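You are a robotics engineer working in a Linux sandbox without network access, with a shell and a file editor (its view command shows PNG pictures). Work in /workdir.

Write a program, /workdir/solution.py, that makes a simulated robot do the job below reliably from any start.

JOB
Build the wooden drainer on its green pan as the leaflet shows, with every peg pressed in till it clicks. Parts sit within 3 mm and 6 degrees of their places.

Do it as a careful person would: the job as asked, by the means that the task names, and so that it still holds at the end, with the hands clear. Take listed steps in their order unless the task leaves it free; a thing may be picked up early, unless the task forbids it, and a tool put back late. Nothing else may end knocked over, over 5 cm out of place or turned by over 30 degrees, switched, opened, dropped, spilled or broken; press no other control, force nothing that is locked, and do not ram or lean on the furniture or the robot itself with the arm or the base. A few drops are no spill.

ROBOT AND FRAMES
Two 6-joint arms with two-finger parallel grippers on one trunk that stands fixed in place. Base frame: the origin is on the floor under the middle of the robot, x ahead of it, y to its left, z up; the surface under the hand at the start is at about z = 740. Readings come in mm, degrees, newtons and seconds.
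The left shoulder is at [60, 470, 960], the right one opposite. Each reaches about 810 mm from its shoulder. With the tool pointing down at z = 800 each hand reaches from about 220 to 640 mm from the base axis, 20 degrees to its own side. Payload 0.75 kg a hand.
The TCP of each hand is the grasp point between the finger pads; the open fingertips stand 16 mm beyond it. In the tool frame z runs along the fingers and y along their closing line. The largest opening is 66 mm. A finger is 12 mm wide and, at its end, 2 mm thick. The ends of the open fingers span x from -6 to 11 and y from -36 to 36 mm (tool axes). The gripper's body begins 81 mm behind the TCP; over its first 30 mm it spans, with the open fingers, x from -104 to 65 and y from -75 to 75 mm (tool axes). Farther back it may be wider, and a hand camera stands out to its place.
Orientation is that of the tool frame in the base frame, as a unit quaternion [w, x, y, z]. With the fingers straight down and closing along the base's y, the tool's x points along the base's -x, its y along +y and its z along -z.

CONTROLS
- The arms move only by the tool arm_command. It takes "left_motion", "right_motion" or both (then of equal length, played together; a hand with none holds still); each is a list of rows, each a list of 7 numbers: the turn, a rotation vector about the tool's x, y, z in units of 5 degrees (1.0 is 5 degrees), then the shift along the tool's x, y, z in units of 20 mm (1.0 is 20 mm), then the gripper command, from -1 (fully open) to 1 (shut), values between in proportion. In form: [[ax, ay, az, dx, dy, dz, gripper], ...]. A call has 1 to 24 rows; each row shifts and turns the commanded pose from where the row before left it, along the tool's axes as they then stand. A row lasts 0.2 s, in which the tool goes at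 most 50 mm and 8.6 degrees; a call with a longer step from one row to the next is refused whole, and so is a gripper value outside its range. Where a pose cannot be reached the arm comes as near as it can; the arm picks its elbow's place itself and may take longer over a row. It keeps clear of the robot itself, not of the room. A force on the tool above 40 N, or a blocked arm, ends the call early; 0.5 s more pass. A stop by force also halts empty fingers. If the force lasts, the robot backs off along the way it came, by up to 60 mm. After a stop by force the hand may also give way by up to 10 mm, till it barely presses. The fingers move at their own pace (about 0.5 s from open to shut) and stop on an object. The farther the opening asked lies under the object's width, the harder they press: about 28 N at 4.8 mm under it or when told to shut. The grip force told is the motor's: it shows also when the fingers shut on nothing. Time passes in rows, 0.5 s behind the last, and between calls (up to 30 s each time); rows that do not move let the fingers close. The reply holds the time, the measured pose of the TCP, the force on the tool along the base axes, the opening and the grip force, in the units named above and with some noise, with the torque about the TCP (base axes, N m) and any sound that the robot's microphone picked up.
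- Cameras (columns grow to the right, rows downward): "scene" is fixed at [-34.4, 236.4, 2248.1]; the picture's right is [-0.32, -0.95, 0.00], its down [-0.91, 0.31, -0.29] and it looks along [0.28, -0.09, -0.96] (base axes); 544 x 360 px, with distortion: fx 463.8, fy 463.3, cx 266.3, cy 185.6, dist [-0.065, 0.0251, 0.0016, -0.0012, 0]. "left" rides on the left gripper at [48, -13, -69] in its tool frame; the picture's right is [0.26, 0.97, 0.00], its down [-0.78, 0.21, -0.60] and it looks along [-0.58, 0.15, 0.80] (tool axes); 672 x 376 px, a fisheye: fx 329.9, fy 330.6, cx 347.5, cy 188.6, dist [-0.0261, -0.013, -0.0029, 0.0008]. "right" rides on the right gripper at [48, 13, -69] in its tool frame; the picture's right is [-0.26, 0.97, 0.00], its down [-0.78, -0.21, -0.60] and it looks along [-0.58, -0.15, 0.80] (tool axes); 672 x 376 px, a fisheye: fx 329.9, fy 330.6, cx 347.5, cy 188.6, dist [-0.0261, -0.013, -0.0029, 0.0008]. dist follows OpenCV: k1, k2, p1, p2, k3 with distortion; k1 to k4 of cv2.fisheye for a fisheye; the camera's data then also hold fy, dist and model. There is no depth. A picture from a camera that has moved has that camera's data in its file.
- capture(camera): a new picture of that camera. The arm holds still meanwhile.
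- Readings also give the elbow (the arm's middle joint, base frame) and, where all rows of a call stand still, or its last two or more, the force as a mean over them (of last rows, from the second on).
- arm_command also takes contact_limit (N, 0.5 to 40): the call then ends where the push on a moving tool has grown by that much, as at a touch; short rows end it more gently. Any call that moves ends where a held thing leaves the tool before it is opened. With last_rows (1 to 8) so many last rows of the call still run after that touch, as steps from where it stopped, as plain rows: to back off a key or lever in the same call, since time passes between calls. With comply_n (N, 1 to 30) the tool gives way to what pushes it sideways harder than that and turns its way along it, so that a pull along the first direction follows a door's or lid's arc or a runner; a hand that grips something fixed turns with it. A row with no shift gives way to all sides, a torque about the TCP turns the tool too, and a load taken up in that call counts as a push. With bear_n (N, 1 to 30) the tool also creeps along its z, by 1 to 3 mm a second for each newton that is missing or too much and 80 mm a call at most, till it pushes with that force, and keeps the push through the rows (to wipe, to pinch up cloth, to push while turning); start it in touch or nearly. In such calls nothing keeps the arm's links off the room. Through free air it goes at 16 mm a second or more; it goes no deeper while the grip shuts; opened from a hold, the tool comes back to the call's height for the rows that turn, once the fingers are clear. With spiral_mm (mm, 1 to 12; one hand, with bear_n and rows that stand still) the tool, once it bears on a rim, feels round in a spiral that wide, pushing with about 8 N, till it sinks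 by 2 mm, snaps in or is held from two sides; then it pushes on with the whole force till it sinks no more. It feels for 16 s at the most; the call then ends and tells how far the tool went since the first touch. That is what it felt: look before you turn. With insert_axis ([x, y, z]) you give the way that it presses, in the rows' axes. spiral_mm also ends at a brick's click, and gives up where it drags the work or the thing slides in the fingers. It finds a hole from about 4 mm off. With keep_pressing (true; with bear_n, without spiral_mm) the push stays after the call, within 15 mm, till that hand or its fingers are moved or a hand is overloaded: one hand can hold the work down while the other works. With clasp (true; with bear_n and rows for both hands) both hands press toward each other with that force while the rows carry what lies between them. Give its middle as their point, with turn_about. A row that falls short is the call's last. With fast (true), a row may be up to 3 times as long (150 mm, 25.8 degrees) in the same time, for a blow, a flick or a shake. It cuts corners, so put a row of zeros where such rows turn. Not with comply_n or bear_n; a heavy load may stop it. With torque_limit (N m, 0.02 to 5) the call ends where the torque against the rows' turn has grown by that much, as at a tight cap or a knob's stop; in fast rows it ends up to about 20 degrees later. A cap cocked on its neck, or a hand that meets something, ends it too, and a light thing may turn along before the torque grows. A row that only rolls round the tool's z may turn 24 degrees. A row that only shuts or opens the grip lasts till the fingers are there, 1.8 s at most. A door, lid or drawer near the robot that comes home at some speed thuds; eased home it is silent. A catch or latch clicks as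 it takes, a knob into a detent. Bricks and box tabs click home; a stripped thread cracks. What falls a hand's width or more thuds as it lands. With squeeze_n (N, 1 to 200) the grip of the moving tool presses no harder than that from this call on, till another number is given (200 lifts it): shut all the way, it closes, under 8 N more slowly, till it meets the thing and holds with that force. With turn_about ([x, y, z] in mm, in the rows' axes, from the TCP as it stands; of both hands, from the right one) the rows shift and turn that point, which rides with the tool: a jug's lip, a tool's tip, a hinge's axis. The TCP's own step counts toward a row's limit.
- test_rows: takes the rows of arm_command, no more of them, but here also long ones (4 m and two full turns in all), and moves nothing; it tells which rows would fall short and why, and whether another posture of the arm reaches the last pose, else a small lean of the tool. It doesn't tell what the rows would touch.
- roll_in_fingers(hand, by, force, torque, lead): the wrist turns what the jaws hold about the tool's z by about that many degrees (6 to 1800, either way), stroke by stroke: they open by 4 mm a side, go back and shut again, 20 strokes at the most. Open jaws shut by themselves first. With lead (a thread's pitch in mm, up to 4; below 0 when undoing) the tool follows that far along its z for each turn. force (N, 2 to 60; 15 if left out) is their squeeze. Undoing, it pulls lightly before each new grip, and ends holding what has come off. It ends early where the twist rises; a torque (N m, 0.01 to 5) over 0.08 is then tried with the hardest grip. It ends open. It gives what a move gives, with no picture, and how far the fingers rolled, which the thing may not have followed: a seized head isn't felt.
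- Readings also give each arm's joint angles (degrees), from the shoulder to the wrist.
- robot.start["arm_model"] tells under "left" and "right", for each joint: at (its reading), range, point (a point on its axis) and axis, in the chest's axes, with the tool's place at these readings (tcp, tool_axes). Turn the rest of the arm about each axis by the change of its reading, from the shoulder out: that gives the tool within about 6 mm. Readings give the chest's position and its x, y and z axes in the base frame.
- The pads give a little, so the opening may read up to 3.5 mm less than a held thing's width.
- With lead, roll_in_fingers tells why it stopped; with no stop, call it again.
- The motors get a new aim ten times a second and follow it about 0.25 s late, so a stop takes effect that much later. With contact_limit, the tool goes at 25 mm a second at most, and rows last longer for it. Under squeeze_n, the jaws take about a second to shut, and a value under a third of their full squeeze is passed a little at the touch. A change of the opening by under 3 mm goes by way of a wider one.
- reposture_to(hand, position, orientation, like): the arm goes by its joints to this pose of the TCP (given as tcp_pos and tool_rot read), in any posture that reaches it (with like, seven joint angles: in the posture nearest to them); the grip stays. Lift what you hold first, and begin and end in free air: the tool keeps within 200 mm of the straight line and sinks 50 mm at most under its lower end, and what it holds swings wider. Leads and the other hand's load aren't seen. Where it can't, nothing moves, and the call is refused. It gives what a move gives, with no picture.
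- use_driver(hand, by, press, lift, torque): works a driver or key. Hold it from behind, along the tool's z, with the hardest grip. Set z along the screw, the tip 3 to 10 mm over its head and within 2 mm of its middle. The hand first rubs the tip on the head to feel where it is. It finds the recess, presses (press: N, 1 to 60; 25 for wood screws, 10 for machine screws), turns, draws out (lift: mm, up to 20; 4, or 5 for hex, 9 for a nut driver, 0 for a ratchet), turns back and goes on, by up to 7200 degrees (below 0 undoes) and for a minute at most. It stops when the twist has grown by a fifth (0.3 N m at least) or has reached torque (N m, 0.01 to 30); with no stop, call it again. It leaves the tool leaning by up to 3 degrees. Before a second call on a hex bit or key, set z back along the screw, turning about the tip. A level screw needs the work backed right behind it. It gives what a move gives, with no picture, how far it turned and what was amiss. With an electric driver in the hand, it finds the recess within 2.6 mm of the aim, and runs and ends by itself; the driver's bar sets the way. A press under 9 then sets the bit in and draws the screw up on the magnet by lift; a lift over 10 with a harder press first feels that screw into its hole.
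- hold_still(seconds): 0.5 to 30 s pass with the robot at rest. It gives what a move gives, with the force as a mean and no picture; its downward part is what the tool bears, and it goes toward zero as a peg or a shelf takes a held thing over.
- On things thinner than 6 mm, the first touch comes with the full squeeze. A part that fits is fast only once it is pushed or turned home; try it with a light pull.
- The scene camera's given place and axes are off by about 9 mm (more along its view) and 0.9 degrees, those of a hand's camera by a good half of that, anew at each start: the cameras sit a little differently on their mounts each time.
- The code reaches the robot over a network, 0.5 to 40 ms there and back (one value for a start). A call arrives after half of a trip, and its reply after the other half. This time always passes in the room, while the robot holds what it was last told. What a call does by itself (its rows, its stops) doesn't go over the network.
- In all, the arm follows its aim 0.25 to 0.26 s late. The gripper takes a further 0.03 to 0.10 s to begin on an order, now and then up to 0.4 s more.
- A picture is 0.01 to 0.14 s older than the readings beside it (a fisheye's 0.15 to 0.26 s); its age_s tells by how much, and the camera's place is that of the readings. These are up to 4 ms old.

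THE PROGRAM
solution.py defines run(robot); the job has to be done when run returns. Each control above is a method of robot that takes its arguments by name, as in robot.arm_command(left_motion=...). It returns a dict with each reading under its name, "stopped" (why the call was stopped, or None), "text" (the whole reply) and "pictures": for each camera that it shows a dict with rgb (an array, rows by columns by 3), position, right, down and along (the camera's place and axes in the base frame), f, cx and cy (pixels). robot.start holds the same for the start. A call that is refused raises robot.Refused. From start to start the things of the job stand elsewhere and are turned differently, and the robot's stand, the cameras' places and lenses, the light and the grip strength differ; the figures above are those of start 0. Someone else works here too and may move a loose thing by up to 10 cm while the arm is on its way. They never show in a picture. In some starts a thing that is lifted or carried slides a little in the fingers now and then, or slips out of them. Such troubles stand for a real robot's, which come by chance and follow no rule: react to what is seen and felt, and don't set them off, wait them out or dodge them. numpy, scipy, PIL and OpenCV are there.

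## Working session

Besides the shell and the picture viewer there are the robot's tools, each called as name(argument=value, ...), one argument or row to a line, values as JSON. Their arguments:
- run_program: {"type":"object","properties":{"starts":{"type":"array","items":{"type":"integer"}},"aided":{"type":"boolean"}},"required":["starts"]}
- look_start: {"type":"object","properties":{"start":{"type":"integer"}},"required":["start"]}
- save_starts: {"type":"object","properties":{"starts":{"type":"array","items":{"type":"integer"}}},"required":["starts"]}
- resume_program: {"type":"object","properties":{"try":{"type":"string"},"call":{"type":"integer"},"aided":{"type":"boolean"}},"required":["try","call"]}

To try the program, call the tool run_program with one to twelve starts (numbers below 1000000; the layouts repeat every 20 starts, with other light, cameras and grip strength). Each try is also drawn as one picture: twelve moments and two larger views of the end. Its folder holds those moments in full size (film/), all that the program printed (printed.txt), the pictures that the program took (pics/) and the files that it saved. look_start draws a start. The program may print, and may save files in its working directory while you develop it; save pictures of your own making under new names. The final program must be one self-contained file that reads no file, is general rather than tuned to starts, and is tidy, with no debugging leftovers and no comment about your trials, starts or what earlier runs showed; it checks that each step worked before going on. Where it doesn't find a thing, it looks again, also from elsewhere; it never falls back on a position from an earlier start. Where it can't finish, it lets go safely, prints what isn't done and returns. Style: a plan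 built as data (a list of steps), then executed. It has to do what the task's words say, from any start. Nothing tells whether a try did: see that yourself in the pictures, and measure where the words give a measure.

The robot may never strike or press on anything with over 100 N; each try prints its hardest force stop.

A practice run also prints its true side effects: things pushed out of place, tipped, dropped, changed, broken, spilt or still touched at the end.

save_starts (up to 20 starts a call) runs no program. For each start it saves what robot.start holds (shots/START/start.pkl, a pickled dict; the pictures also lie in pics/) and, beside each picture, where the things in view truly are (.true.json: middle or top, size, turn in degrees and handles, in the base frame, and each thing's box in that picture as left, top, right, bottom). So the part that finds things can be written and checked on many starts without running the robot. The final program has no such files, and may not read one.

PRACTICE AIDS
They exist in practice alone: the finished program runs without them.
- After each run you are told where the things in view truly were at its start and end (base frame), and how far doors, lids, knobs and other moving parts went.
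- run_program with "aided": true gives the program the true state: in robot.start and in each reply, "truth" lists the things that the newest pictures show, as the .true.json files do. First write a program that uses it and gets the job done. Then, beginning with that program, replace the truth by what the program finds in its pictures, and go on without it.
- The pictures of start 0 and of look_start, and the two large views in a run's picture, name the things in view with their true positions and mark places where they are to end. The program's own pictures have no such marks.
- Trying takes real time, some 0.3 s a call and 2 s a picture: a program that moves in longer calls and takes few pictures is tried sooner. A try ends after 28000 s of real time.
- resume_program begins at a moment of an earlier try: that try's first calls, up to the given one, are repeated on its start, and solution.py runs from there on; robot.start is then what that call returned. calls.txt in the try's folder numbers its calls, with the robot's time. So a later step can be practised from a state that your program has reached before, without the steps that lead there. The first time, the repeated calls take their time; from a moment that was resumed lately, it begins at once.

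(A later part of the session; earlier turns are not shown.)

```bash
cd /workdir && cat src/l_plan.py
```

```text
# ---------------------------------------------------------------- the job

Step = namedtuple("Step", "title action arguments", defaults=((),))
ATTEMPTS = 12
EASY_REACH = 590.0


class Builder(Worker):
    """Carries out the steps of the plan, and takes each up again after a trouble."""

    def __init__(self, robot):
        scene = Scene(robot)
        super().__init__(scene, Planner(scene))
        self.seats, self.pan_place = leaflet_seats(scene.pan), None

    def draw_pan(self):
        """Draws the pan nearer, as far as there is room, till its back rail's place is within easy reach."""
        self.find([self.scene.pan])
        if self.pan_place is None:
            self.pan_place = self.planner.near_wall()[:3, 3]
        pulls = np.arange(0, self.planner.room_to_draw() + 1, 5)
        back = max(apply(self.scene.pan.world(), [(RAILS_X, y, 0) for y in (-RAIL_PITCH, RAIL_PITCH)]), key=lambda point: point[0])
        places = back - np.outer(pulls, self.planner.near_wall()[:3, 0])
        reach = np.min([norm((places - shoulder)[:, :2]) for shoulder in SHOULDERS.values()], 0)
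        pull = pulls[reach > EASY_REACH].max(initial=0)
        if pull > 25:
            self.slide_pan(-pull)

    def restore_pan(self):
        self.find([self.scene.pan])
        for _ in range(3):
            way_back = apply(inverse(self.planner.near_wall()), self.pan_place)[0]
            if way_back < 25:
                return
            self.slide_pan(way_back - 5)
        raise Trouble("the pan is not back in its place")

    def choose(self, seat):
        """Of the loose parts that suit the seat, the one that is easiest to get there or lies in the pan's way."""
        loose = [thing for thing in self.scene.things if thing.shape is seat.shape and all(other.thing is not thing for other in self.seats)]
        if seat.shape.round or len(loose) == 1:
            return loose[0]

        def cost(thing):
            way = self.planner.best_way(thing, seat.pose(), ENTRY[thing.shape] + HOVER)
            return way.cost + norm((thing.world() - self.planner.near_wall())[:3, 3]) / 50 if way else np.inf

        return min(loose, key=cost)

    def fit(self, seat):
        seat.thing = seat.thing or self.choose(seat)
        for _ in range(8):
            if not seat.filled:
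                self.advance(seat)
        if not seat.filled:
            raise Trouble(f"the {seat.name} does not sit in its place")
        if seat.shape.round and not seat.clicked:
            print(f"The {seat.name} is pressed all the way in, but no click was heard.")

    def advance(self, seat):
        """Takes the next action that brings the seat's thing into it."""
        thing, holder = seat.thing, self.scene.holder(seat.thing)
        for each in (self.scene.pan, self.scene.stand, thing):
            self.find([each])
        if not holder and (seat.clicked or (seat.holds() and not thing.shape.round)):
            self.check(seat, [])
        elif not holder and seat.holds(ENTRY[thing.shape] - 4) and thing.shape in PRESSED and not thing.maybe_reversed:
            self.press(seat)
        else:
            self.carry(thing, holder, seat)

    def carry(self, thing, holder, seat):
        way = self.planner.best_way(thing, seat.pose(), ENTRY[thing.shape] + HOVER)
        if not way:
            if thing.parent is None and self.planner.setbacks % 3 == 1:
                self.scene.lose(thing)
            raise Trouble(f"no way is found to take the {thing.name} to its place")
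        if not holder:
            self.pick(thing, way.start)
        elif way.meetings:
            self.hand_over(holder, way.meetings[0])
        else:
            self.place(holder, seat, way.place)

    def review(self):
        """Looks over the finished drainer from several sides, till each part has been seen in its seat."""
        unseen, tried = self.seats, []
        for _ in range(5):
            view = self.look_at(self.scene.pan.world()[:3, 3] + 50 * EZ, 280, tried=tried)
            if view and self.scene.track([view], self.scene.pan, slack=6 * NUDGED):
                unseen = [seat for seat in unseen if not (self.scene.track([view], seat.thing, True) and seat.holds())]
            if not unseen:
                return
        raise Trouble("not seen in place: " + ", ".join(seat.name for seat in unseen))

    def clear_hands(self):
        for arm in self.scene.arms:
            if arm.load:
                self.set_down(arm)
        for arm in self.scene.arms:
            self.park(arm)

    def recover(self):
        """Notes what has slipped out, leaves a peg in its hole and draws the hands back.

        A load that keeps giving trouble is put down, to be taken up afresh; not so the divider, which cannot stand.
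        """
        for arm in self.scene.arms:
            if arm.slipped():
                thing, arm.load = arm.load, None
                thing.put(None, thing.world(), ANYHOW)
                thing.fallen = True
                self.scene.lose(thing)
        for arm, seat in itertools.product(self.scene.arms, self.seats):
            if arm.load and arm.load is seat.thing and seat.shape.round and seat.holds(HOLE_DEPTH - 5):
                self.listen(seat)
                self.release(arm, seat.parent.thing)
        for arm in sorted(self.scene.arms, key=lambda arm: arm.load is not None):
            arm.rest(None if arm.load else min(OPEN, max(arm.opening, arm.width + 10 * (arm.opening < arm.width + 1))))
            path = self.planner.way_out(arm)
            if path is not None:
                arm.follow(path, 0.25, NO_FORCE)
            if arm.load and arm.load.shape is not DIVIDER and self.planner.setbacks == ATTEMPTS // 2:
                self.set_down(arm)

    def carry_out(self, step):
        """Tells whether the step got done."""
        for self.planner.setbacks in range(ATTEMPTS):
            try:
                if self.planner.setbacks:
                    self.recover()
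                step.action(*step.arguments)
                return True
            except (Trouble, self.scene.body.robot.Refused, np.linalg.LinAlgError, ArithmeticError) as trouble:
                print(f"{step.title}: {trouble}")
        return False


def leaflet_seats(pan):
    """The seats of all parts, in the leaflet's order."""
    base = Seat("pan", PAN)
    base.thing = pan
    bearers = [Seat(f"bearer {k}", BEARER, base, pose(rz(90), (x, 0, PAN_FLOOR + BEARER.half[2]))) for k, x in enumerate(BEARERS_X, 1)]
    middle = Seat("middle rail", PLATE_RAIL, base, at(RAILS_X, 0, RAILS_Z), bearers)
    glass = Seat("glass rail", GLASS_RAIL, base, at(RAILS_X, RAIL_PITCH, RAILS_Z), bearers + [middle])
    front = Seat("front rail", PLATE_RAIL, base, at(RAILS_X, -RAIL_PITCH, RAILS_Z), bearers + [middle])
    pegs = [Seat(f"peg {k} of the {rail.name}", shape, rail, at(x, 0, rail.shape.half[2] - HOLE_DEPTH + shape.half[2]))
            for rail, shape in ((glass, TALL_PEG), (middle, SHORT_PEG), (front, SHORT_PEG)) for k, x in enumerate(rail.shape.holes, 1)]
    pot = Seat("pot", POT, base, pose(rz(90), (POT_X, 0, PAN_FLOOR + POT.half[2])))
    return bearers + [middle, glass, front] + pegs + [pot, Seat("divider", DIVIDER, pot, pose(rz(90), (0, 0, DIVIDER_Z)))]


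def make_plan(builder):
    scene = builder.scene
    plan = [Step("find the peg stand", builder.locate, (scene.stand, [scene.right])),
            Step("find the pan", builder.find, ([scene.pan],)),
            Step("mark out the table", scene.furnish),
            Step("measure the pan", builder.locate, (scene.pan, scene.arms)),
            Step("find the pot", builder.find, ([scene.pot],)),
            Step("find the bearers and rails", builder.find, (scene.rails + scene.bearers,)),
            Step("tell the rails apart", builder.sort_rails)]
    for seat in builder.seats:
        if seat.shape in (BEARER, PLATE_RAIL, GLASS_RAIL):
            plan.append(Step(f"have the pan within reach for the {seat.name}", builder.draw_pan))
        plan.append(Step(f"fit the {seat.name}", builder.fit, (seat,)))
    return plan + [Step("have the pan in its place", builder.restore_pan), Step("check the drainer", builder.review)]


def run(robot):
    builder = Builder(robot)
    plan = make_plan(builder)
    while plan and builder.carry_out(plan[0]):
        plan.pop(0)
    closing = [Step("free the hands", builder.recover)] * bool(plan) + [Step("move the hands clear", builder.clear_hands)]
    plan += [step for step in closing if not builder.carry_out(step)]
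    print("Not done: " + "; ".join(step.title for step in plan) if plan else "The drainer is built.")
```

```bash
cd /workdir && cat src/k_handling.py
```

```text
# ---------------------------------------------------------------- handling

# How far a thing may move in the fingers (tool axes), a hand under load, and a thing on its support.
GRIPPED = np.array([1.0, 3.0, 1.0, 1.5, 0.6, 2.0])
SETTLED = np.array([0.15, 0.5, 0.15, 0.2, 0.1, 0.3])
SLID = np.array([2.0, 12.0, 2.0, 5.0, 0.6, 7.0])
FLEXED = np.array([0.15, 0.15, 0.15, 0.4, 0.4, 0.4])
NUDGED = np.array([0.05, 0.05, 0.4, 1.0, 1.0, 0.1])
SEATED = np.array([1.0, 0.2, 0.7, 1.5, 1.5, 0.3])
HOVER = 24.0
LIGHT_PUSH, SLIDING_PUSH, FIRM_PUSHES, FINGERTIP_PUSH = 3.0, 6.0, (9.0, 12.0, 15.0), 24.0
STAGES = {BEARER: (0,), PLATE_RAIL: (12, 2), GLASS_RAIL: (12, 2), SHORT_PEG: (8,), TALL_PEG: (8,), POT: (0,), DIVIDER: (73, 55, 30)}


class Seat:
    """The place of a part on its parent's. A rail's guides are the bearers, and then a rail that already ties them."""

    def __init__(self, name, shape, parent=None, local=np.eye(4), guides=()):
        self.name, self.shape, self.parent, self.local, self.guides = name, shape, parent, local, guides
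        self.thing, self.clicked, self.presses = None, False, 0

    @property
    def filled(self):
        return self.thing is not None and self.thing.seated

    @property
    def narrow(self):
        return bool(self.guides) or self.shape is DIVIDER

    @property
    def supports(self):
        return [seat.thing for seat in self.guides or [self.parent]]

    def pose(self, height=0.0):
        where = self.parent.thing.world() @ self.local
        if self.guides:
            notches = np.array([apply(bearer.world(), (self.local[1, 3], 0, 7)) for bearer in self.supports[:2]])
            for tie in self.supports[2:]:
                astray = apply(inverse(tie.world()), notches)[:, 1] - self.local[1, 3]
                notches -= np.outer(astray - astray.clip(-1, 1) / 2, tie.world()[:3, 1])
            where = pose(swing(where[:3, 0], notches[1] - notches[0]) @ where[:3, :3], notches.mean(0))
        return where @ at(0, 0, height)

    def miss(self):
        """The step from the seat to its thing, taken at the underside."""
        foot = at(0, 0, -self.shape.half[2])
        return step_of(inverse(self.pose() @ foot) @ self.thing.world() @ foot)

    def gaps(self):
        """How far the worse end of the thing is beside the seat, and how far above it."""
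        miss, lever = self.miss(), RAD * 0.75 * self.shape.half[0]
        return norm(miss[3:5]) + abs(miss[2]) * lever * (not self.shape.round), miss[5] + abs(miss[1]) * lever

    def holds(self, height=2.8):
        """Whether the thing stands in the seat, at most that far above it."""
        beside, above = self.gaps()
        return beside < (2.8 if self.shape.round else 4.8) and above < height and norm(self.miss()[:2]) < 5

    def tool_pose(self, arm, height):
        """The tool's pose that has the thing's underside so high over the seat, and as true as the arm can hold it."""
        foot, lean = at(0, 0, -self.shape.half[2]), self.miss() * (1, 1, 1, 0, 0, 0)
        tools = self.pose(height) @ foot @ stepped(np.outer((0, 0.3, 0.6, 1), lean)) @ inverse(self.thing.local @ foot)
        return tools[np.minimum(joint_room(arm.solve(tools)), 0).argmax()]

    def close(self):
        """From now on the thing is known to sit here."""
        self.thing.seated = True
        self.thing.belief.fuse(self.parent.thing, self.thing, self.local, np.diag(SEATED ** -2), np.zeros(6), np.zeros((6, 6)))

    def forget_supports(self):
        """Drops what was measured of the supports, but for that they sit in their own seats."""
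        for seat in self.guides or [self.parent]:
            if seat.parent:
                seat.thing.put(seat.parent.thing, seat.local, SEATED)


class Worker(Scout):
    """Picks things up, passes them from hand to hand and fits them, all by sight."""

    def watch(self, arms, things):
        """Follows the things, after what they stand on, in a picture of each hand.

        Like Scene.track, it tells whether the last one is there.
        """
        scene = self.scene
        for arm in filter(None, map(scene.holder, things)):
            arm.check_load()
            arm.load.doubt(SETTLED)
        views = [scene.capture(arm) for arm in arms]
        grounds = [ground for ground in (scene.pan, scene.stand) if any(thing.rides_on(ground) for thing in things)]
        for ground in grounds:
            ground.seen = scene.track(views, ground, slack=6 * NUDGED)
            if ground.seen is False:
                scene.lose(ground)
                raise Trouble(f"the {ground.name} is not where it was")
        for thing in things:
            if thing not in grounds:
                thing.seen = scene.track(views, thing, True, None if thing.seated else SLID if scene.holder(thing) else SHOVED)
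        return things[-1].seen

    def listen(self, seat):
        """Tells whether the seat's peg has clicked."""
        seat.clicked |= self.scene.body.heard_click and seat.shape.round
        return seat.clicked

    def close_in(self, arm, thing, grasp, way, opening):
        """Brings the fingers round the thing, coming against that way."""
        def target(gap):
            return shifted(thing.world() @ inverse(grasp.hold), gap * way)

        self.go(arm, arm.solve(target(STAND_OFF)), OPEN)
        for gap in (26, 0):
            seen = self.watch([arm], [thing])
            if seen is False or (gap and not seen):
                if not self.scene.holder(thing):
                    self.scene.lose(thing)
                raise Trouble(f"the {thing.name} is not where it was")
            arm.opening = opening
            arm.follow(arm.line_to(target(gap)), 0.5)
        self.watch([arm], [thing])
        if norm((target(0) - arm.tool.world())[:3, 3]) > 1.8:
            arm.follow(arm.line_to(target(0)), 0.5)

    def seize(self, arm, thing, grasp, way, opening):
        self.close_in(arm, thing, grasp, way, opening)
        hold = inverse(arm.tool.world()) @ thing.world()
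        arm.grip(SHUT)
        if not max(0.2 * grasp.width, grasp.width - 4.5) < arm.width < grasp.width + 2:
            thing.doubt(SLID / 2 if self.scene.holder(thing) else SHOVED)
            if thing.fallen and not self.scene.holder(thing):
                self.scene.lose(thing)
            raise Trouble(f"the {thing.name} is not gripped")
        offset = step_of(at(*-PINCH) @ hold @ inverse(grasp.hold) @ at(*PINCH)) * (0, 1, 0, 1, 0, 1)
        hold = at(*PINCH) @ stepped(offset) @ at(*-PINCH) @ grasp.hold
        thing.put(arm.tool, hold, GRIPPED, inverse(hold) @ at(*PINCH))
        arm.load, arm.grasp, arm.gripped = thing, grasp, arm.width

    def pick(self, thing, option):
        arm, grasp = option.arm, option.grasp
        thing.relabel(option.turned)
        thing.haunts = [(thing.parent, thing.local)] if thing.parent else []
        boxes = self.planner.obstacles([thing])
        openings = np.minimum(OPEN, grasp.width + np.array([24, 18, 13, 9, 6]))
        widest = next((opening for opening in openings if self.planner.room_at(arm, option.joints, opening, boxes) > 2), openings[-1])
        along_fingers = -(thing.world() @ inverse(grasp.hold))[:3, 2]
        self.seize(arm, thing, grasp, along_fingers if grasp.width == POT_WALL else EZ, widest)
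        arm.shift(35 * EZ)
        self.watch([arm], [thing])

    def hand_over(self, giver, meeting):
        thing, taker = giver.load, self.scene.other(giver)
        self.go(giver, meeting.giver_joints)
        thing.doubt(GRIPPED)
        self.watch([giver], [thing])
        giver.tool.doubt(2 * FLEXED)
        thing.relabel(meeting.turned)
        way = -(thing.world() @ inverse(meeting.grasp.hold))[:3, 2]
        self.seize(taker, thing, meeting.grasp, way, min(OPEN, meeting.grasp.width + 14))
        giver.load = None
        giver.grip(min(OPEN, giver.grasp.width + 12))
        giver.shift(-STAND_OFF * giver.tool.world()[:3, 2], 0.4)
        self.watch([giver, taker], [thing])

    def spot_for(self, arm, seat, tried):
        """Brings the other hand's camera to where it sees the load meet its seat; gives the hands that watch."""
        thing, other = arm.load, self.scene.other(arm)
        half, entry = thing.shape.half, ENTRY[thing.shape]
        points = apply(seat.pose(entry), lattice(-half - (8, 8, 0), (half[0] + 8, half[1] + 8, 14 - half[2]), max(14, half[0] / 4)))
        postures = arm.solve(np.array([seat.pose(height) for height in (0, entry + HOVER + 20)]) @ inverse(thing.local))
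        busy = [each for joints in postures for each in hand_and_arm(arm, joints)]
        edge_on = [unit(side * seat.pose()[:3, 0] - EZ) for side in (-1.2, 1.2) if thing.shape is DIVIDER]
        _, joints, ray = self.planner.vantage(other, points, 150 + half[0] / 2, 50, tried + edge_on, busy)
        if joints is None:
            return [arm]
        tried.append(ray)
        self.go(other, joints, OPEN)
        return [other, arm]

    @staticmethod
    def lower(arm, seat, height, push=None):
        arm.follow(arm.line_to(seat.tool_pose(arm, height)), 0.25, None if push is None else -push * EZ)

    def aim(self, eyes, seat, height):
        """Brings the load to that height right over its seat."""
        arm, leeway = eyes[-1], 0.5 if seat.narrow else 0.8
        for tries, extra in enumerate((10, 4, 1.5, 1, 0.5, 0, 0, 0, None)):
            if self.watch(eyes, seat.supports + [arm.load]) is False:
                raise Trouble(f"the {arm.load.name} is not seen in the hand")
            if all(thing.seen is False for thing in seat.supports):
                raise Trouble(f"the {seat.supports[0].name} is not seen in its place")
            beside, above = seat.gaps()
            if extra is None or (above < height + 5 and beside < leeway + 0.06 * tries):
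                return
            self.lower(arm, seat, height + extra)

    def feel(self, eyes, seat):
        """Sees where the load and its supports have got to in touch; gives its height over the seat."""
        arm = eyes[-1]
        self.scene.pan.doubt(NUDGED)
        for thing in seat.supports:
            thing.doubt(NUDGED / 2)
        arm.tool.doubt(FLEXED)
        arm.load.doubt(2 * SETTLED)
        self.watch(eyes, seat.supports + [arm.load])
        return seat.gaps()[1]

    @staticmethod
    def wiggle(arm, seat, height, radius):
        """Rubs the load round in a widening and closing spiral; a rail swings about an end that has sunk in."""
        angles = np.linspace(0, 720, 49)
        ring = rz(angles)[:, :, 0] * radius * np.sin(angles * RAD / 4)[:, None]
        sunk_end = np.clip(seat.miss()[1] / 1.5, -1, 1) * bool(seat.guides)
        moves = pose(rz(-sunk_end * ring[:, 1] / np.ptp(BEARERS_X) / RAD), ring * (1, 1 - abs(sunk_end) / 2, 0))
        tools = seat.pose() @ moves @ inverse(seat.pose()) @ seat.tool_pose(arm, height)
        arm.follow(arm.solve(tools), radius / 70, -LIGHT_PUSH / 2 * EZ)

    @staticmethod
    def sway(arm, seat, height, radius, lead):
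        """Lifts the divider off, moves it by the lead and lets it slowly down again while it swings across its slot."""
        along = np.linspace(0, 1, 65)
        across = radius * np.sin(16 * np.pi * along) * np.minimum(1, 4 - 4 * along)
        offsets = (lead + np.outer(across, EY) + np.outer(8 - 8 * along, EZ)) @ seat.pose()[:3, :3].T
        arm.follow(arm.solve(shifted(seat.tool_pose(arm, height), offsets)), radius / 80, NO_FORCE)

    def sink(self, eyes, seat, height):
        """Lowers the load to that height, with a wiggle where it stands on an edge; tells whether it got there."""
        arm, lead = eyes[-1], np.zeros(3)
        self.lower(arm, seat, height - 1.5, LIGHT_PUSH if height < 5 else 0.0)
        for radius in (2, 3.5, 2.5, None) if seat.narrow else (2, 3.5, None):
            if self.listen(seat):
                return True
            reached = self.feel(eyes, seat)
            astray = abs(seat.miss()[3:5]).max() > 4.6
            if reached < height + 3 or astray or radius is None:
                return reached < height + 3 and not astray
            deeper = max(height, reached - 4) - 1
            if seat.shape is DIVIDER:
                lead -= seat.miss()[3:] * (0.6, 0.6, 0)
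                self.sway(arm, seat, deeper, radius, lead)
            else:
                self.wiggle(arm, seat, deeper, radius)

    @staticmethod
    def release(arm, parent=None):
        thing, arm.load = arm.load, None
        thing.put(parent, inverse(parent.world()) @ thing.world() if parent else thing.world(), np.ones(6))
        arm.rest(min(OPEN, arm.grasp.width + 10))
        arm.shift(30 * EZ)
        arm.grip(OPEN)

    def push_home(self, eyes, seat, tried):
        """Pushes the peg till it clicks; tells whether it has, or is seen from a second side to be well in."""
        arm = eyes[-1]
        for push in FIRM_PUSHES:
            if not self.listen(seat):
                self.lower(arm, seat, 0, push)
            if self.listen(seat):
                return True
            height = self.feel(eyes, seat)
            if height < -2:
                break
            self.wiggle(arm, seat, max(0, height - 2), 2)
        arm.rest()
        eyes[:] = self.spot_for(arm, seat, tried)
        arm.load.doubt(SLID / 3)
        self.feel(eyes, seat)
        return self.listen(seat) or seat.holds(HOLE_DEPTH - 5)

    def place(self, arm, seat, option):
        thing, entry, tried = arm.load, ENTRY[seat.shape], []
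        thing.relabel(inverse(option.turned))
        thing.haunts = [(seat.parent.thing, seat.local)]
        self.go(arm, arm.solve(seat.pose(entry + HOVER) @ inverse(thing.local)))
        self.scene.body.heard_click = False
        for _ in range(3):
            thing.doubt(GRIPPED / 2)
            eyes = self.spot_for(arm, seat, tried)
            self.aim(eyes, seat, entry + 2.5)
            sunk = all(self.sink(eyes, seat, max(height, arm.grasp.drop)) for height in STAGES[seat.shape])
            if sunk and (not seat.shape.round or self.push_home(eyes, seat, tried)):
                break
            arm.rest()
            arm.shift((entry + 12 - seat.gaps()[1]) * EZ, 0.15)
            seat.forget_supports()
        else:
            raise Trouble(f"the {thing.name} does not go in")
        if thing.maybe_reversed and not seat.clicked:
            arm.shift((entry + 12) * EZ, 0.15)
            thing.maybe_reversed = False
            thing.relabel(pose(rx(180)))
            raise Trouble(f"the {thing.name} does not click this way up")
        if arm.grasp.drop:
            self.let_slide(eyes, seat)
        else:
            self.release(arm, seat.parent.thing)
        self.check(seat, eyes)

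    def let_slide(self, eyes, seat):
        """Takes the divider as far down its slot as the fingers can follow, and lets it slide the rest."""
        arm, thing = eyes[-1], seat.thing
        self.lower(arm, seat, arm.grasp.drop - 1.5, LIGHT_PUSH)
        self.feel(eyes, seat)
        self.release(arm, seat.parent.thing)
        thing.haunts.append((thing.parent, thing.local))
        thing.local = thing.local @ at(0, 0, -seat.miss()[5])

    def press(self, seat):
        """Presses the thing down into its seat with the fingertips."""
        thing = seat.thing
        options = [option for arm in self.scene.arms for option in self.planner.options(thing, thing.world(), arm, presses(thing.shape), 35, True)]
        if not options:
            raise Trouble(f"no hand gets at the top of the {thing.name}")
        _, arm, grasp, turned, _ = min(options, key=lambda option: option.cost)
        grasp, self.scene.body.heard_click = grasp._replace(hold=grasp.hold @ inverse(turned)), False
        self.close_in(arm, thing, grasp, EZ, grasp.width)
        force = FINGERTIP_PUSH if thing.shape.round else FIRM_PUSHES[0]
        arm.follow(arm.line_to(shifted(arm.tool.world(), -(seat.gaps()[1] + PRESS_GAP) * EZ)), 0.1, -force * EZ)
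        seat.presses += 1
        self.listen(seat)
        arm.rest()
        arm.shift(30 * EZ)
        arm.grip(OPEN)
        thing.put(seat.parent.thing, seat.local, SHOVED / 3)
        self.check(seat, [arm])

    def check(self, seat, eyes):
        """Sees whether the thing sits in its seat, from as many sides as it takes.

        A peg must have clicked, or else go no deeper in three hard presses.
        """
        thing, tried, votes = seat.thing, [], []
        if self.listen(seat):
            thing.put(seat.parent.thing, seat.local, SNUG)
            seat.close()
            return
        for _ in range(5):
            seen = self.watch(eyes, seat.supports + [thing])
            votes.append(0 if seen is None else 1 if seen and seat.holds() else -1)
            if not -2 < sum(votes) < 1:
                break
            eyes = list(filter(None, [self.face(thing.world()[:3, 3], 200, tried=tried, slant=35)]))
        if sum(votes) > 0 and (not seat.shape.round or seat.presses > 2):
            seat.close()
        elif not seen:
            thing.fallen = True
            self.scene.lose(thing)

    def set_down(self, arm):
        thing, tool = arm.load, self.planner.free_spot(arm)
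        self.go(arm, arm.solve(shifted(tool, STAND_OFF * EZ)))
        arm.follow(arm.line_to(tool), 0.25, -LIGHT_PUSH * EZ)
        self.release(arm)
        if not self.watch([arm], [thing]):
            self.scene.lose(thing)

    def slide_pan(self, distance):
        """Pushes the pan that far away from the robot, or draws it nearer with the fingertips on its floor."""
        way, drawing = np.sign(distance), distance < 0
        idle = way * WALL_GAP / (1 + drawing)
        pan, (arm, touch) = self.scene.pan, self.planner.shove(distance + idle)
        self.go(arm, arm.solve(self.planner.near_wall() @ at(0, 0, STAND_OFF) @ touch), OPEN)
        for height in (18, 0):
            if not self.watch([arm], [pan]):
                raise Trouble("the pan's wall is not seen")
            arm.follow(arm.line_to(self.planner.near_wall() @ at(0, 0, height) @ touch), 0.3)
        wall = self.planner.near_wall()
        for stroke in (0, distance + idle):
            force = drawing * SLIDING_PUSH * (0.6 * np.sign(stroke) * wall[:3, 0] - EZ)
            arm.follow(arm.line_to(wall @ at(stroke, 0, -1.5 * drawing) @ touch), 0.12, force)
        stroke = (inverse(wall) @ arm.tool.world() - touch)[0, 3]
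        pan.local = shifted(pan.local, way * max(0, way * (stroke - idle)) * wall[:3, 0])
        pan.doubt(6 * NUDGED)
        arm.rest()
        arm.shift(40 * EZ - 6 * way * wall[:3, 0])
        self.study(arm, pan, 2)
```

```bash
cd /workdir; cat dev/build.py; grep -n "def experiment" -A60 runs/025_*/solution.py | head -90
```

```text
import glob,sys
def build(extra=(),out='/workdir/solution.py'):
    parts=[open(f).read().strip('\n') for f in sorted(glob.glob('/workdir/src/*.py'))]+[open(f'/workdir/dev/{e}.py').read() for e in extra]
    s='\n\n\n'.join(parts)+'\n'
    if out: open(out,'w').write(s)
    return s
if __name__=='__main__':
    s=build(sys.argv[1:]);compile(s,'solution.py','exec');print(len(s.splitlines()),'lines')
2345:def experiment(robot):
2346-    r,n,title=open('/workdir/dev/resume.txt').read().strip().split(' ',2);DBG.n=int(n)
2347-    now=robot.start;robot.start=pickle.load(open(f"/workdir/shots/{int(r.split('start')[1])%20}/start.pkl",'rb'))
2348-    B=Builder(robot);S=B.scene;S.body.readings.update(now)
2349-    d=pickle.load(open(f'/workdir/runs/{r}/ov/{n}.pkl','rb'));d=dict(d[-1],arms=d[0]['arms']);load_state(S,d);S.furnish()
2350-    plan=make_plan(B);k=[i for i,s in enumerate(plan) if title in s.title][0]
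2351-    for s in plan[:k]:
2352-        if s.title.startswith('fit'):
2353-            seat=s.arguments[0];seat.thing=min((t for t in S.things if t.shape is seat.shape),key=lambda t:norm((t.world()-seat.pose())[:3,3]));seat.thing.seated=True;seat.clicked=seat.shape.round
2354-    import glob;k0=min(int(os.path.basename(f)[:-4]) for f in glob.glob(f'/workdir/runs/{r}/ov/*.pkl') if int(os.path.basename(f)[:-4])>26)
2355-    B.pan_place=B.planner.near_wall()[:3,3]+pickle.load(open(f'/workdir/runs/{r}/ov/{k0}.pkl','rb'))[-1]['frames'][S.belief.frames.index(S.pan)]['local'][:3,3]-S.pan.local[:3,3]
2356-    seat=plan[k].arguments[0];seat.thing=t=min((t for t in S.things if t.shape is seat.shape),key=lambda t:norm((t.world()-seat.pose())[:3,3]))
2357-    def tell(w):
2358-        S.capture(arm);T=DBG.last['truth'];builtins.print(w,[(x['name'][:7],x['centre'],x['tilt']) for x in T if norm(np.array(x['centre'][:2])-(450,125))<35])
2359-    o=min([o for a in S.arms for o in B.planner.options(t,t.world(),a,grasps(t.shape)[:19],35)],key=lambda o:o.cost);arm=o.arm
2360-    t.relabel(o.turned);B.seize(arm,t,o.grasp,EZ,26);tell('gripped')
2361-    arm.follow(arm.line_to(shifted(arm.tool.world(),6*EZ)),.1,NO_FORCE);tell('lifted')
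2362-    B.wiggle(arm,seat,6,1.5);tell('wiggled')
2363-    arm.follow(arm.line_to(shifted(arm.tool.world(),8*EZ)),.1,NO_FORCE);tell('lifted')
2364-    B.lower(arm,seat,0,9);tell('pushed');builtins.print(S.body.heard_click);B.release(arm,seat.parent.thing)
2365-
```

```bash
cd /workdir && cat src/e_arm.py
```

```text
# ---------------------------------------------------------------- arms

OPEN, SHUT = 66.0, 0.0
PINCH, FINGERTIP = np.array([(4.0, 0.0, 10.0), (4.0, 0.0, 16.0)])
PLAY = np.array([0.15, 0.15, 0.15, 0.5, 0.5, 0.5])
FRICTION = np.array([0.14, 1.1, 0.42, 0.15, 0.2, 0.25])
JITTER = np.array([0.05, 0.1, 0.1, 0.15, 0.15, 0.1])
NO_FORCE = np.zeros(3)
STIFFNESS = np.array([43.0, 265.0, 227.0, 78.0, 37.0, 10.4]) * 1000


class Body:
    """The robot's controls, with the newest readings and whether a click was heard."""

    def __init__(self, robot):
        self.robot, self.readings, self.heard_click = robot, dict(robot.start), False

    def call(self, control, **arguments):
        reply = getattr(self.robot, control)(**arguments)
        self.readings.update(reply)
        self.heard_click |= any(sound in reply["text"] for sound in ("snap", "click"))
        return reply


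class Lag:
    """Learns how far each joint rests from its command: an offset, and a band of friction around it."""

    def __init__(self, commanded):
        self.offset, self.band = np.zeros(6), FRICTION.copy()
        self.cov = np.diag(np.r_[np.zeros(6), 0.1 + 0.3 * FRICTION, 0.3 * FRICTION] ** 2)
        self.lose_command(commanded, (0.8, 0.8, 0.3, 4, 4, 7))

    def lose_command(self, commanded, sigma):
        self.cov[:6] = self.cov[:, :6] = 0
        self.cov[:6, :6] = spread(sigma, commanded)

    @staticmethod
    def load(joints):
        return np.r_[1, 0.2 + norm(chain(joints)[2][:2, 3]) / 550, 1, 1, 1, 1]

    def lead(self, joints, sense):
        return (sense * self.band - self.offset) * self.load(joints)

    def learn(self, joints, aim, sense, run):
        """Takes in where a free move ended; returns the correction of the commanded pose."""
        moved, load = run > 0.1, np.diag(self.load(joints))
        surprise = (joints - aim + self.lead(joints, sense))[moved]
        if abs(surprise).max(initial=0) > 3:
            self.lose_command(chain(aim)[-1], (5, 5, 5, 30, 30, 30))
        drift = np.r_[np.zeros(6), 0.3 + FRICTION, 0.5 * FRICTION]
        self.cov += np.diag(drift ** 2) * (0.05 ** 2 + 0.04 ** 2 * min(norm(run), 50))
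        by_command = np.linalg.pinv(joint_slopes(aim)) @ adjoint(inverse(chain(aim)[-1]))
        slope = np.c_[by_command, load, -sense * load][moved]
        gain = self.cov @ slope.T @ np.linalg.inv(slope @ self.cov @ slope.T + np.diag(JITTER[moved] ** 2))
        step = gain @ surprise
        self.cov -= gain @ slope @ self.cov
        self.offset += step[6:12]
        self.band = np.clip(self.band + step[12:], 0.3 * FRICTION, 2 * FRICTION)
        return stepped(step[:6])


class Arm:
    """One arm: turns joint paths into rows and leads each joint by what its friction holds back."""

    def __init__(self, body, belief, side):
        self.body, self.side = body, side
        self.base = Frame(belief, None, pose(position=SHOULDERS[side]), (0.5, 0.5, 0.5, 8, 8, 8))
        self.links = Linkage(belief, self.base, (0.8, 0.8, 1.0, 2.5, 3.0, 3.0))
        self.tool = Frame(belief, self.links, pose(), PLAY)
        self.read(body.readings)
        self.commanded, self.aim, self.force = chain(self.joints)[-1], self.joints, NO_FORCE
        self.mount = inverse(shifted(self.commanded, SHOULDERS[side])) @ camera_pose(body.robot.start["pictures"][side])
        self.eye = Frame(belief, self.tool, self.mount, (0.4, 0.4, 0.4, 4, 4, 8))
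        self.lag = Lag(self.commanded)
        self.opening, self.load, self.grasp, self.gripped = OPEN, None, None, 0.0
        self.sight, self.calibrations = None, 0

    @property
    def joints(self):
        return self.links.joints

    @property
    def width(self):
        return self.body.readings[self.side + "_gripper_width"]

    def slipped(self):
        return self.load is not None and self.width < min(0.6 * self.gripped, self.gripped - 0.8)

    def check_load(self):
        if self.slipped():
            raise Trouble(f"the {self.load.name} has slipped out of the {self.side} hand")

    def read(self, reply):
        w, x, y, z = reply[self.side + "_tool_rot"]
        self.read_pose(pose(Rotation.from_quat([x, y, z, w]).as_matrix(), reply[self.side + "_tcp_pos"]))

    def read_pose(self, tool):
        joints = joints_for(shifted(tool, -np.array(SHOULDERS[self.side])))
        keep = np.exp(-0.02 - norm(joints - self.joints) / 30)
        self.links.joints = joints
        self.links.correct(0.0)
        self.links.doubt(np.full(6, 0.03 * np.sqrt(1 - keep)))
        self.tool.local = stepped(keep * step_of(self.tool.local))
        self.tool.doubt(PLAY * np.sqrt(1 - keep ** 2), keep)

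    def solve(self, tool):
        """The joint readings at which the tool truly has this pose."""
        return joints_for(inverse(self.base.local) @ tool @ inverse(self.tool.local)) - self.links.offsets

    def frames(self, joints):
        upper, fore, wrist, tool = (self.base.local @ link for link in chain(joints + self.links.offsets))
        return upper, fore, wrist, tool @ self.tool.local

    def line_to(self, target):
        start = self.tool.world()
        step = step_of(inverse(start) @ target)
        return self.solve(start @ stepped(np.linspace(0, 1, 2 + int(norm(step) / 8))[:, None] * step))

    def follow(self, path, pace=1.0, force=None):
        """Runs along a joint path. With a force (N, base axes) the tool is in touch and ends pushing so.

        Without one, a stop is a trouble, and the arm first goes a little way back.
        """
        free = force is None
        if free and joint_room(path[-1]) < min(-6, joint_room(self.joints) - 1):
            raise Trouble(f"the {self.side} arm does not reach that far")
        rows, expected, sense, run = [], self.joints, np.zeros(6), np.zeros(6)
        waypoints = paced(path, pace)
        forces = np.linspace(*((NO_FORCE, NO_FORCE) if free else (self.force, force)), len(waypoints) + 1)[1:]
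        for joints, self.force in zip(waypoints, forces):
            change = np.where(abs(joints - expected) > 0.03, joints - expected, 0.0)
            run = np.where(change * sense < 0, 0, run) + abs(change)
            sense = np.where(change, np.sign(change), sense)
            expected = expected + change
            self.aim = np.where(sense, expected + self.lag.lead(expected, sense), self.aim)
            rows += self.rows_to(self.aim + self.sag(joints))
        stop = self.send(rows + self.rows_to(self.aim + self.sag(path[-1])))
        if stop and free:
            reached = norm(path - self.joints).argmin()
            self.follow(np.vstack([self.joints, path[reached::-1][:5]]), 0.3, NO_FORCE)
            raise Trouble(f"the {self.side} arm was {stop}")
        if free:
            self.commanded = self.lag.learn(self.joints, self.aim, sense, run) @ self.commanded
            self.aim = joints_for(self.commanded)

    def shift(self, offset, pace=0.3):
        self.follow(self.line_to(shifted(self.tool.world(), offset)), pace)

    def sag(self, joints):
        """How far the joints give way under the force with which the tool is to push."""
        torques = (self.force @ chain(joints)[-1][:3, :3]) @ joint_slopes(joints)[3:] / RAD
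        return np.degrees(torques / STIFFNESS)

    def rest(self, opening=None):
        """Stops pushing on anything, and then sets the fingers."""
        self.aim, self.force = self.joints + self.lag.lead(self.joints, 0), NO_FORCE
        rows = self.rows_to(self.aim) + self.rows_to(self.aim)
        if opening is not None:
            self.opening = opening
            rows += self.rows_to(self.aim)
        self.send(rows)

    def grip(self, opening):
        self.opening = opening
        self.send(self.rows_to(self.aim) + self.rows_to(self.aim))

    def rows_to(self, joints):
        step = step_of(inverse(self.commanded) @ chain(joints)[-1])
        count = 1 + int(max(norm(step[:3]) / 8.4, norm(step[3:]) / 49))
        poses = self.commanded @ stepped(np.linspace(0, 1, count + 1)[:, None] * step)
        self.commanded = poses[-1]
        rows = step_of(inverse(poses[:-1]) @ poses[1:]) / (5, 5, 5, 20, 20, 20)
        return [row + [1 - 2 * self.opening / OPEN] for row in rows.round(7).tolist()]

    def send(self, rows):
        """Plays the rows; gives the reason if they ended early."""
        stop = None
        while rows and not stop:
            reply, rows = self.body.call("arm_command", **{self.side + "_motion": rows[:24]}), rows[24:]
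            self.read(reply)
            stop = reply["stopped"] or ("out of reach" if "out of reach" in reply["text"] else None)
        if stop:
            self.commanded, self.aim, self.force = chain(self.joints)[-1], self.joints, NO_FORCE
            self.lag.lose_command(self.commanded, (0.5, 0.5, 0.5, 4, 4, 4))
        self.check_load()
        return stop


def paced(path, pace):
    """Waypoints along a joint path, one for each row; slower at its ends and where the arm is stretched."""
    path = np.asarray(path)
    tools = chain(path)[-1]
    steps = step_of(inverse(tools[:-1]) @ tools[1:])
    effort = np.max([norm(steps[:, :3]) / 7, norm(steps[:, 3:]) / 40, abs(np.diff(path, axis=0)).max(1) / 10], 0)
    slowness = np.maximum(1 / pace, np.interp(path[1:, 2], (35, 60), (3.5, 1)))
    along = np.r_[0, np.cumsum(effort * slowness + 1e-9)]
    count = int(along[-1] + min(4, 2 * np.sqrt(along[-1]))) + 1
    speed = np.minimum(np.minimum(np.arange(count), np.arange(count)[::-1]) + 1, 4)
    marks = np.cumsum(speed) / speed.sum() * along[-1]
    return np.array([np.interp(marks, along, column) for column in path.T]).T


def joint_line(*corners):
    legs = [np.linspace(a, b, 2 + int((abs(b - a) / (1.5, 1.5, 2, 4, 4, 6)).max())) for a, b in zip(corners, corners[1:])]
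    return np.vstack(legs)
```

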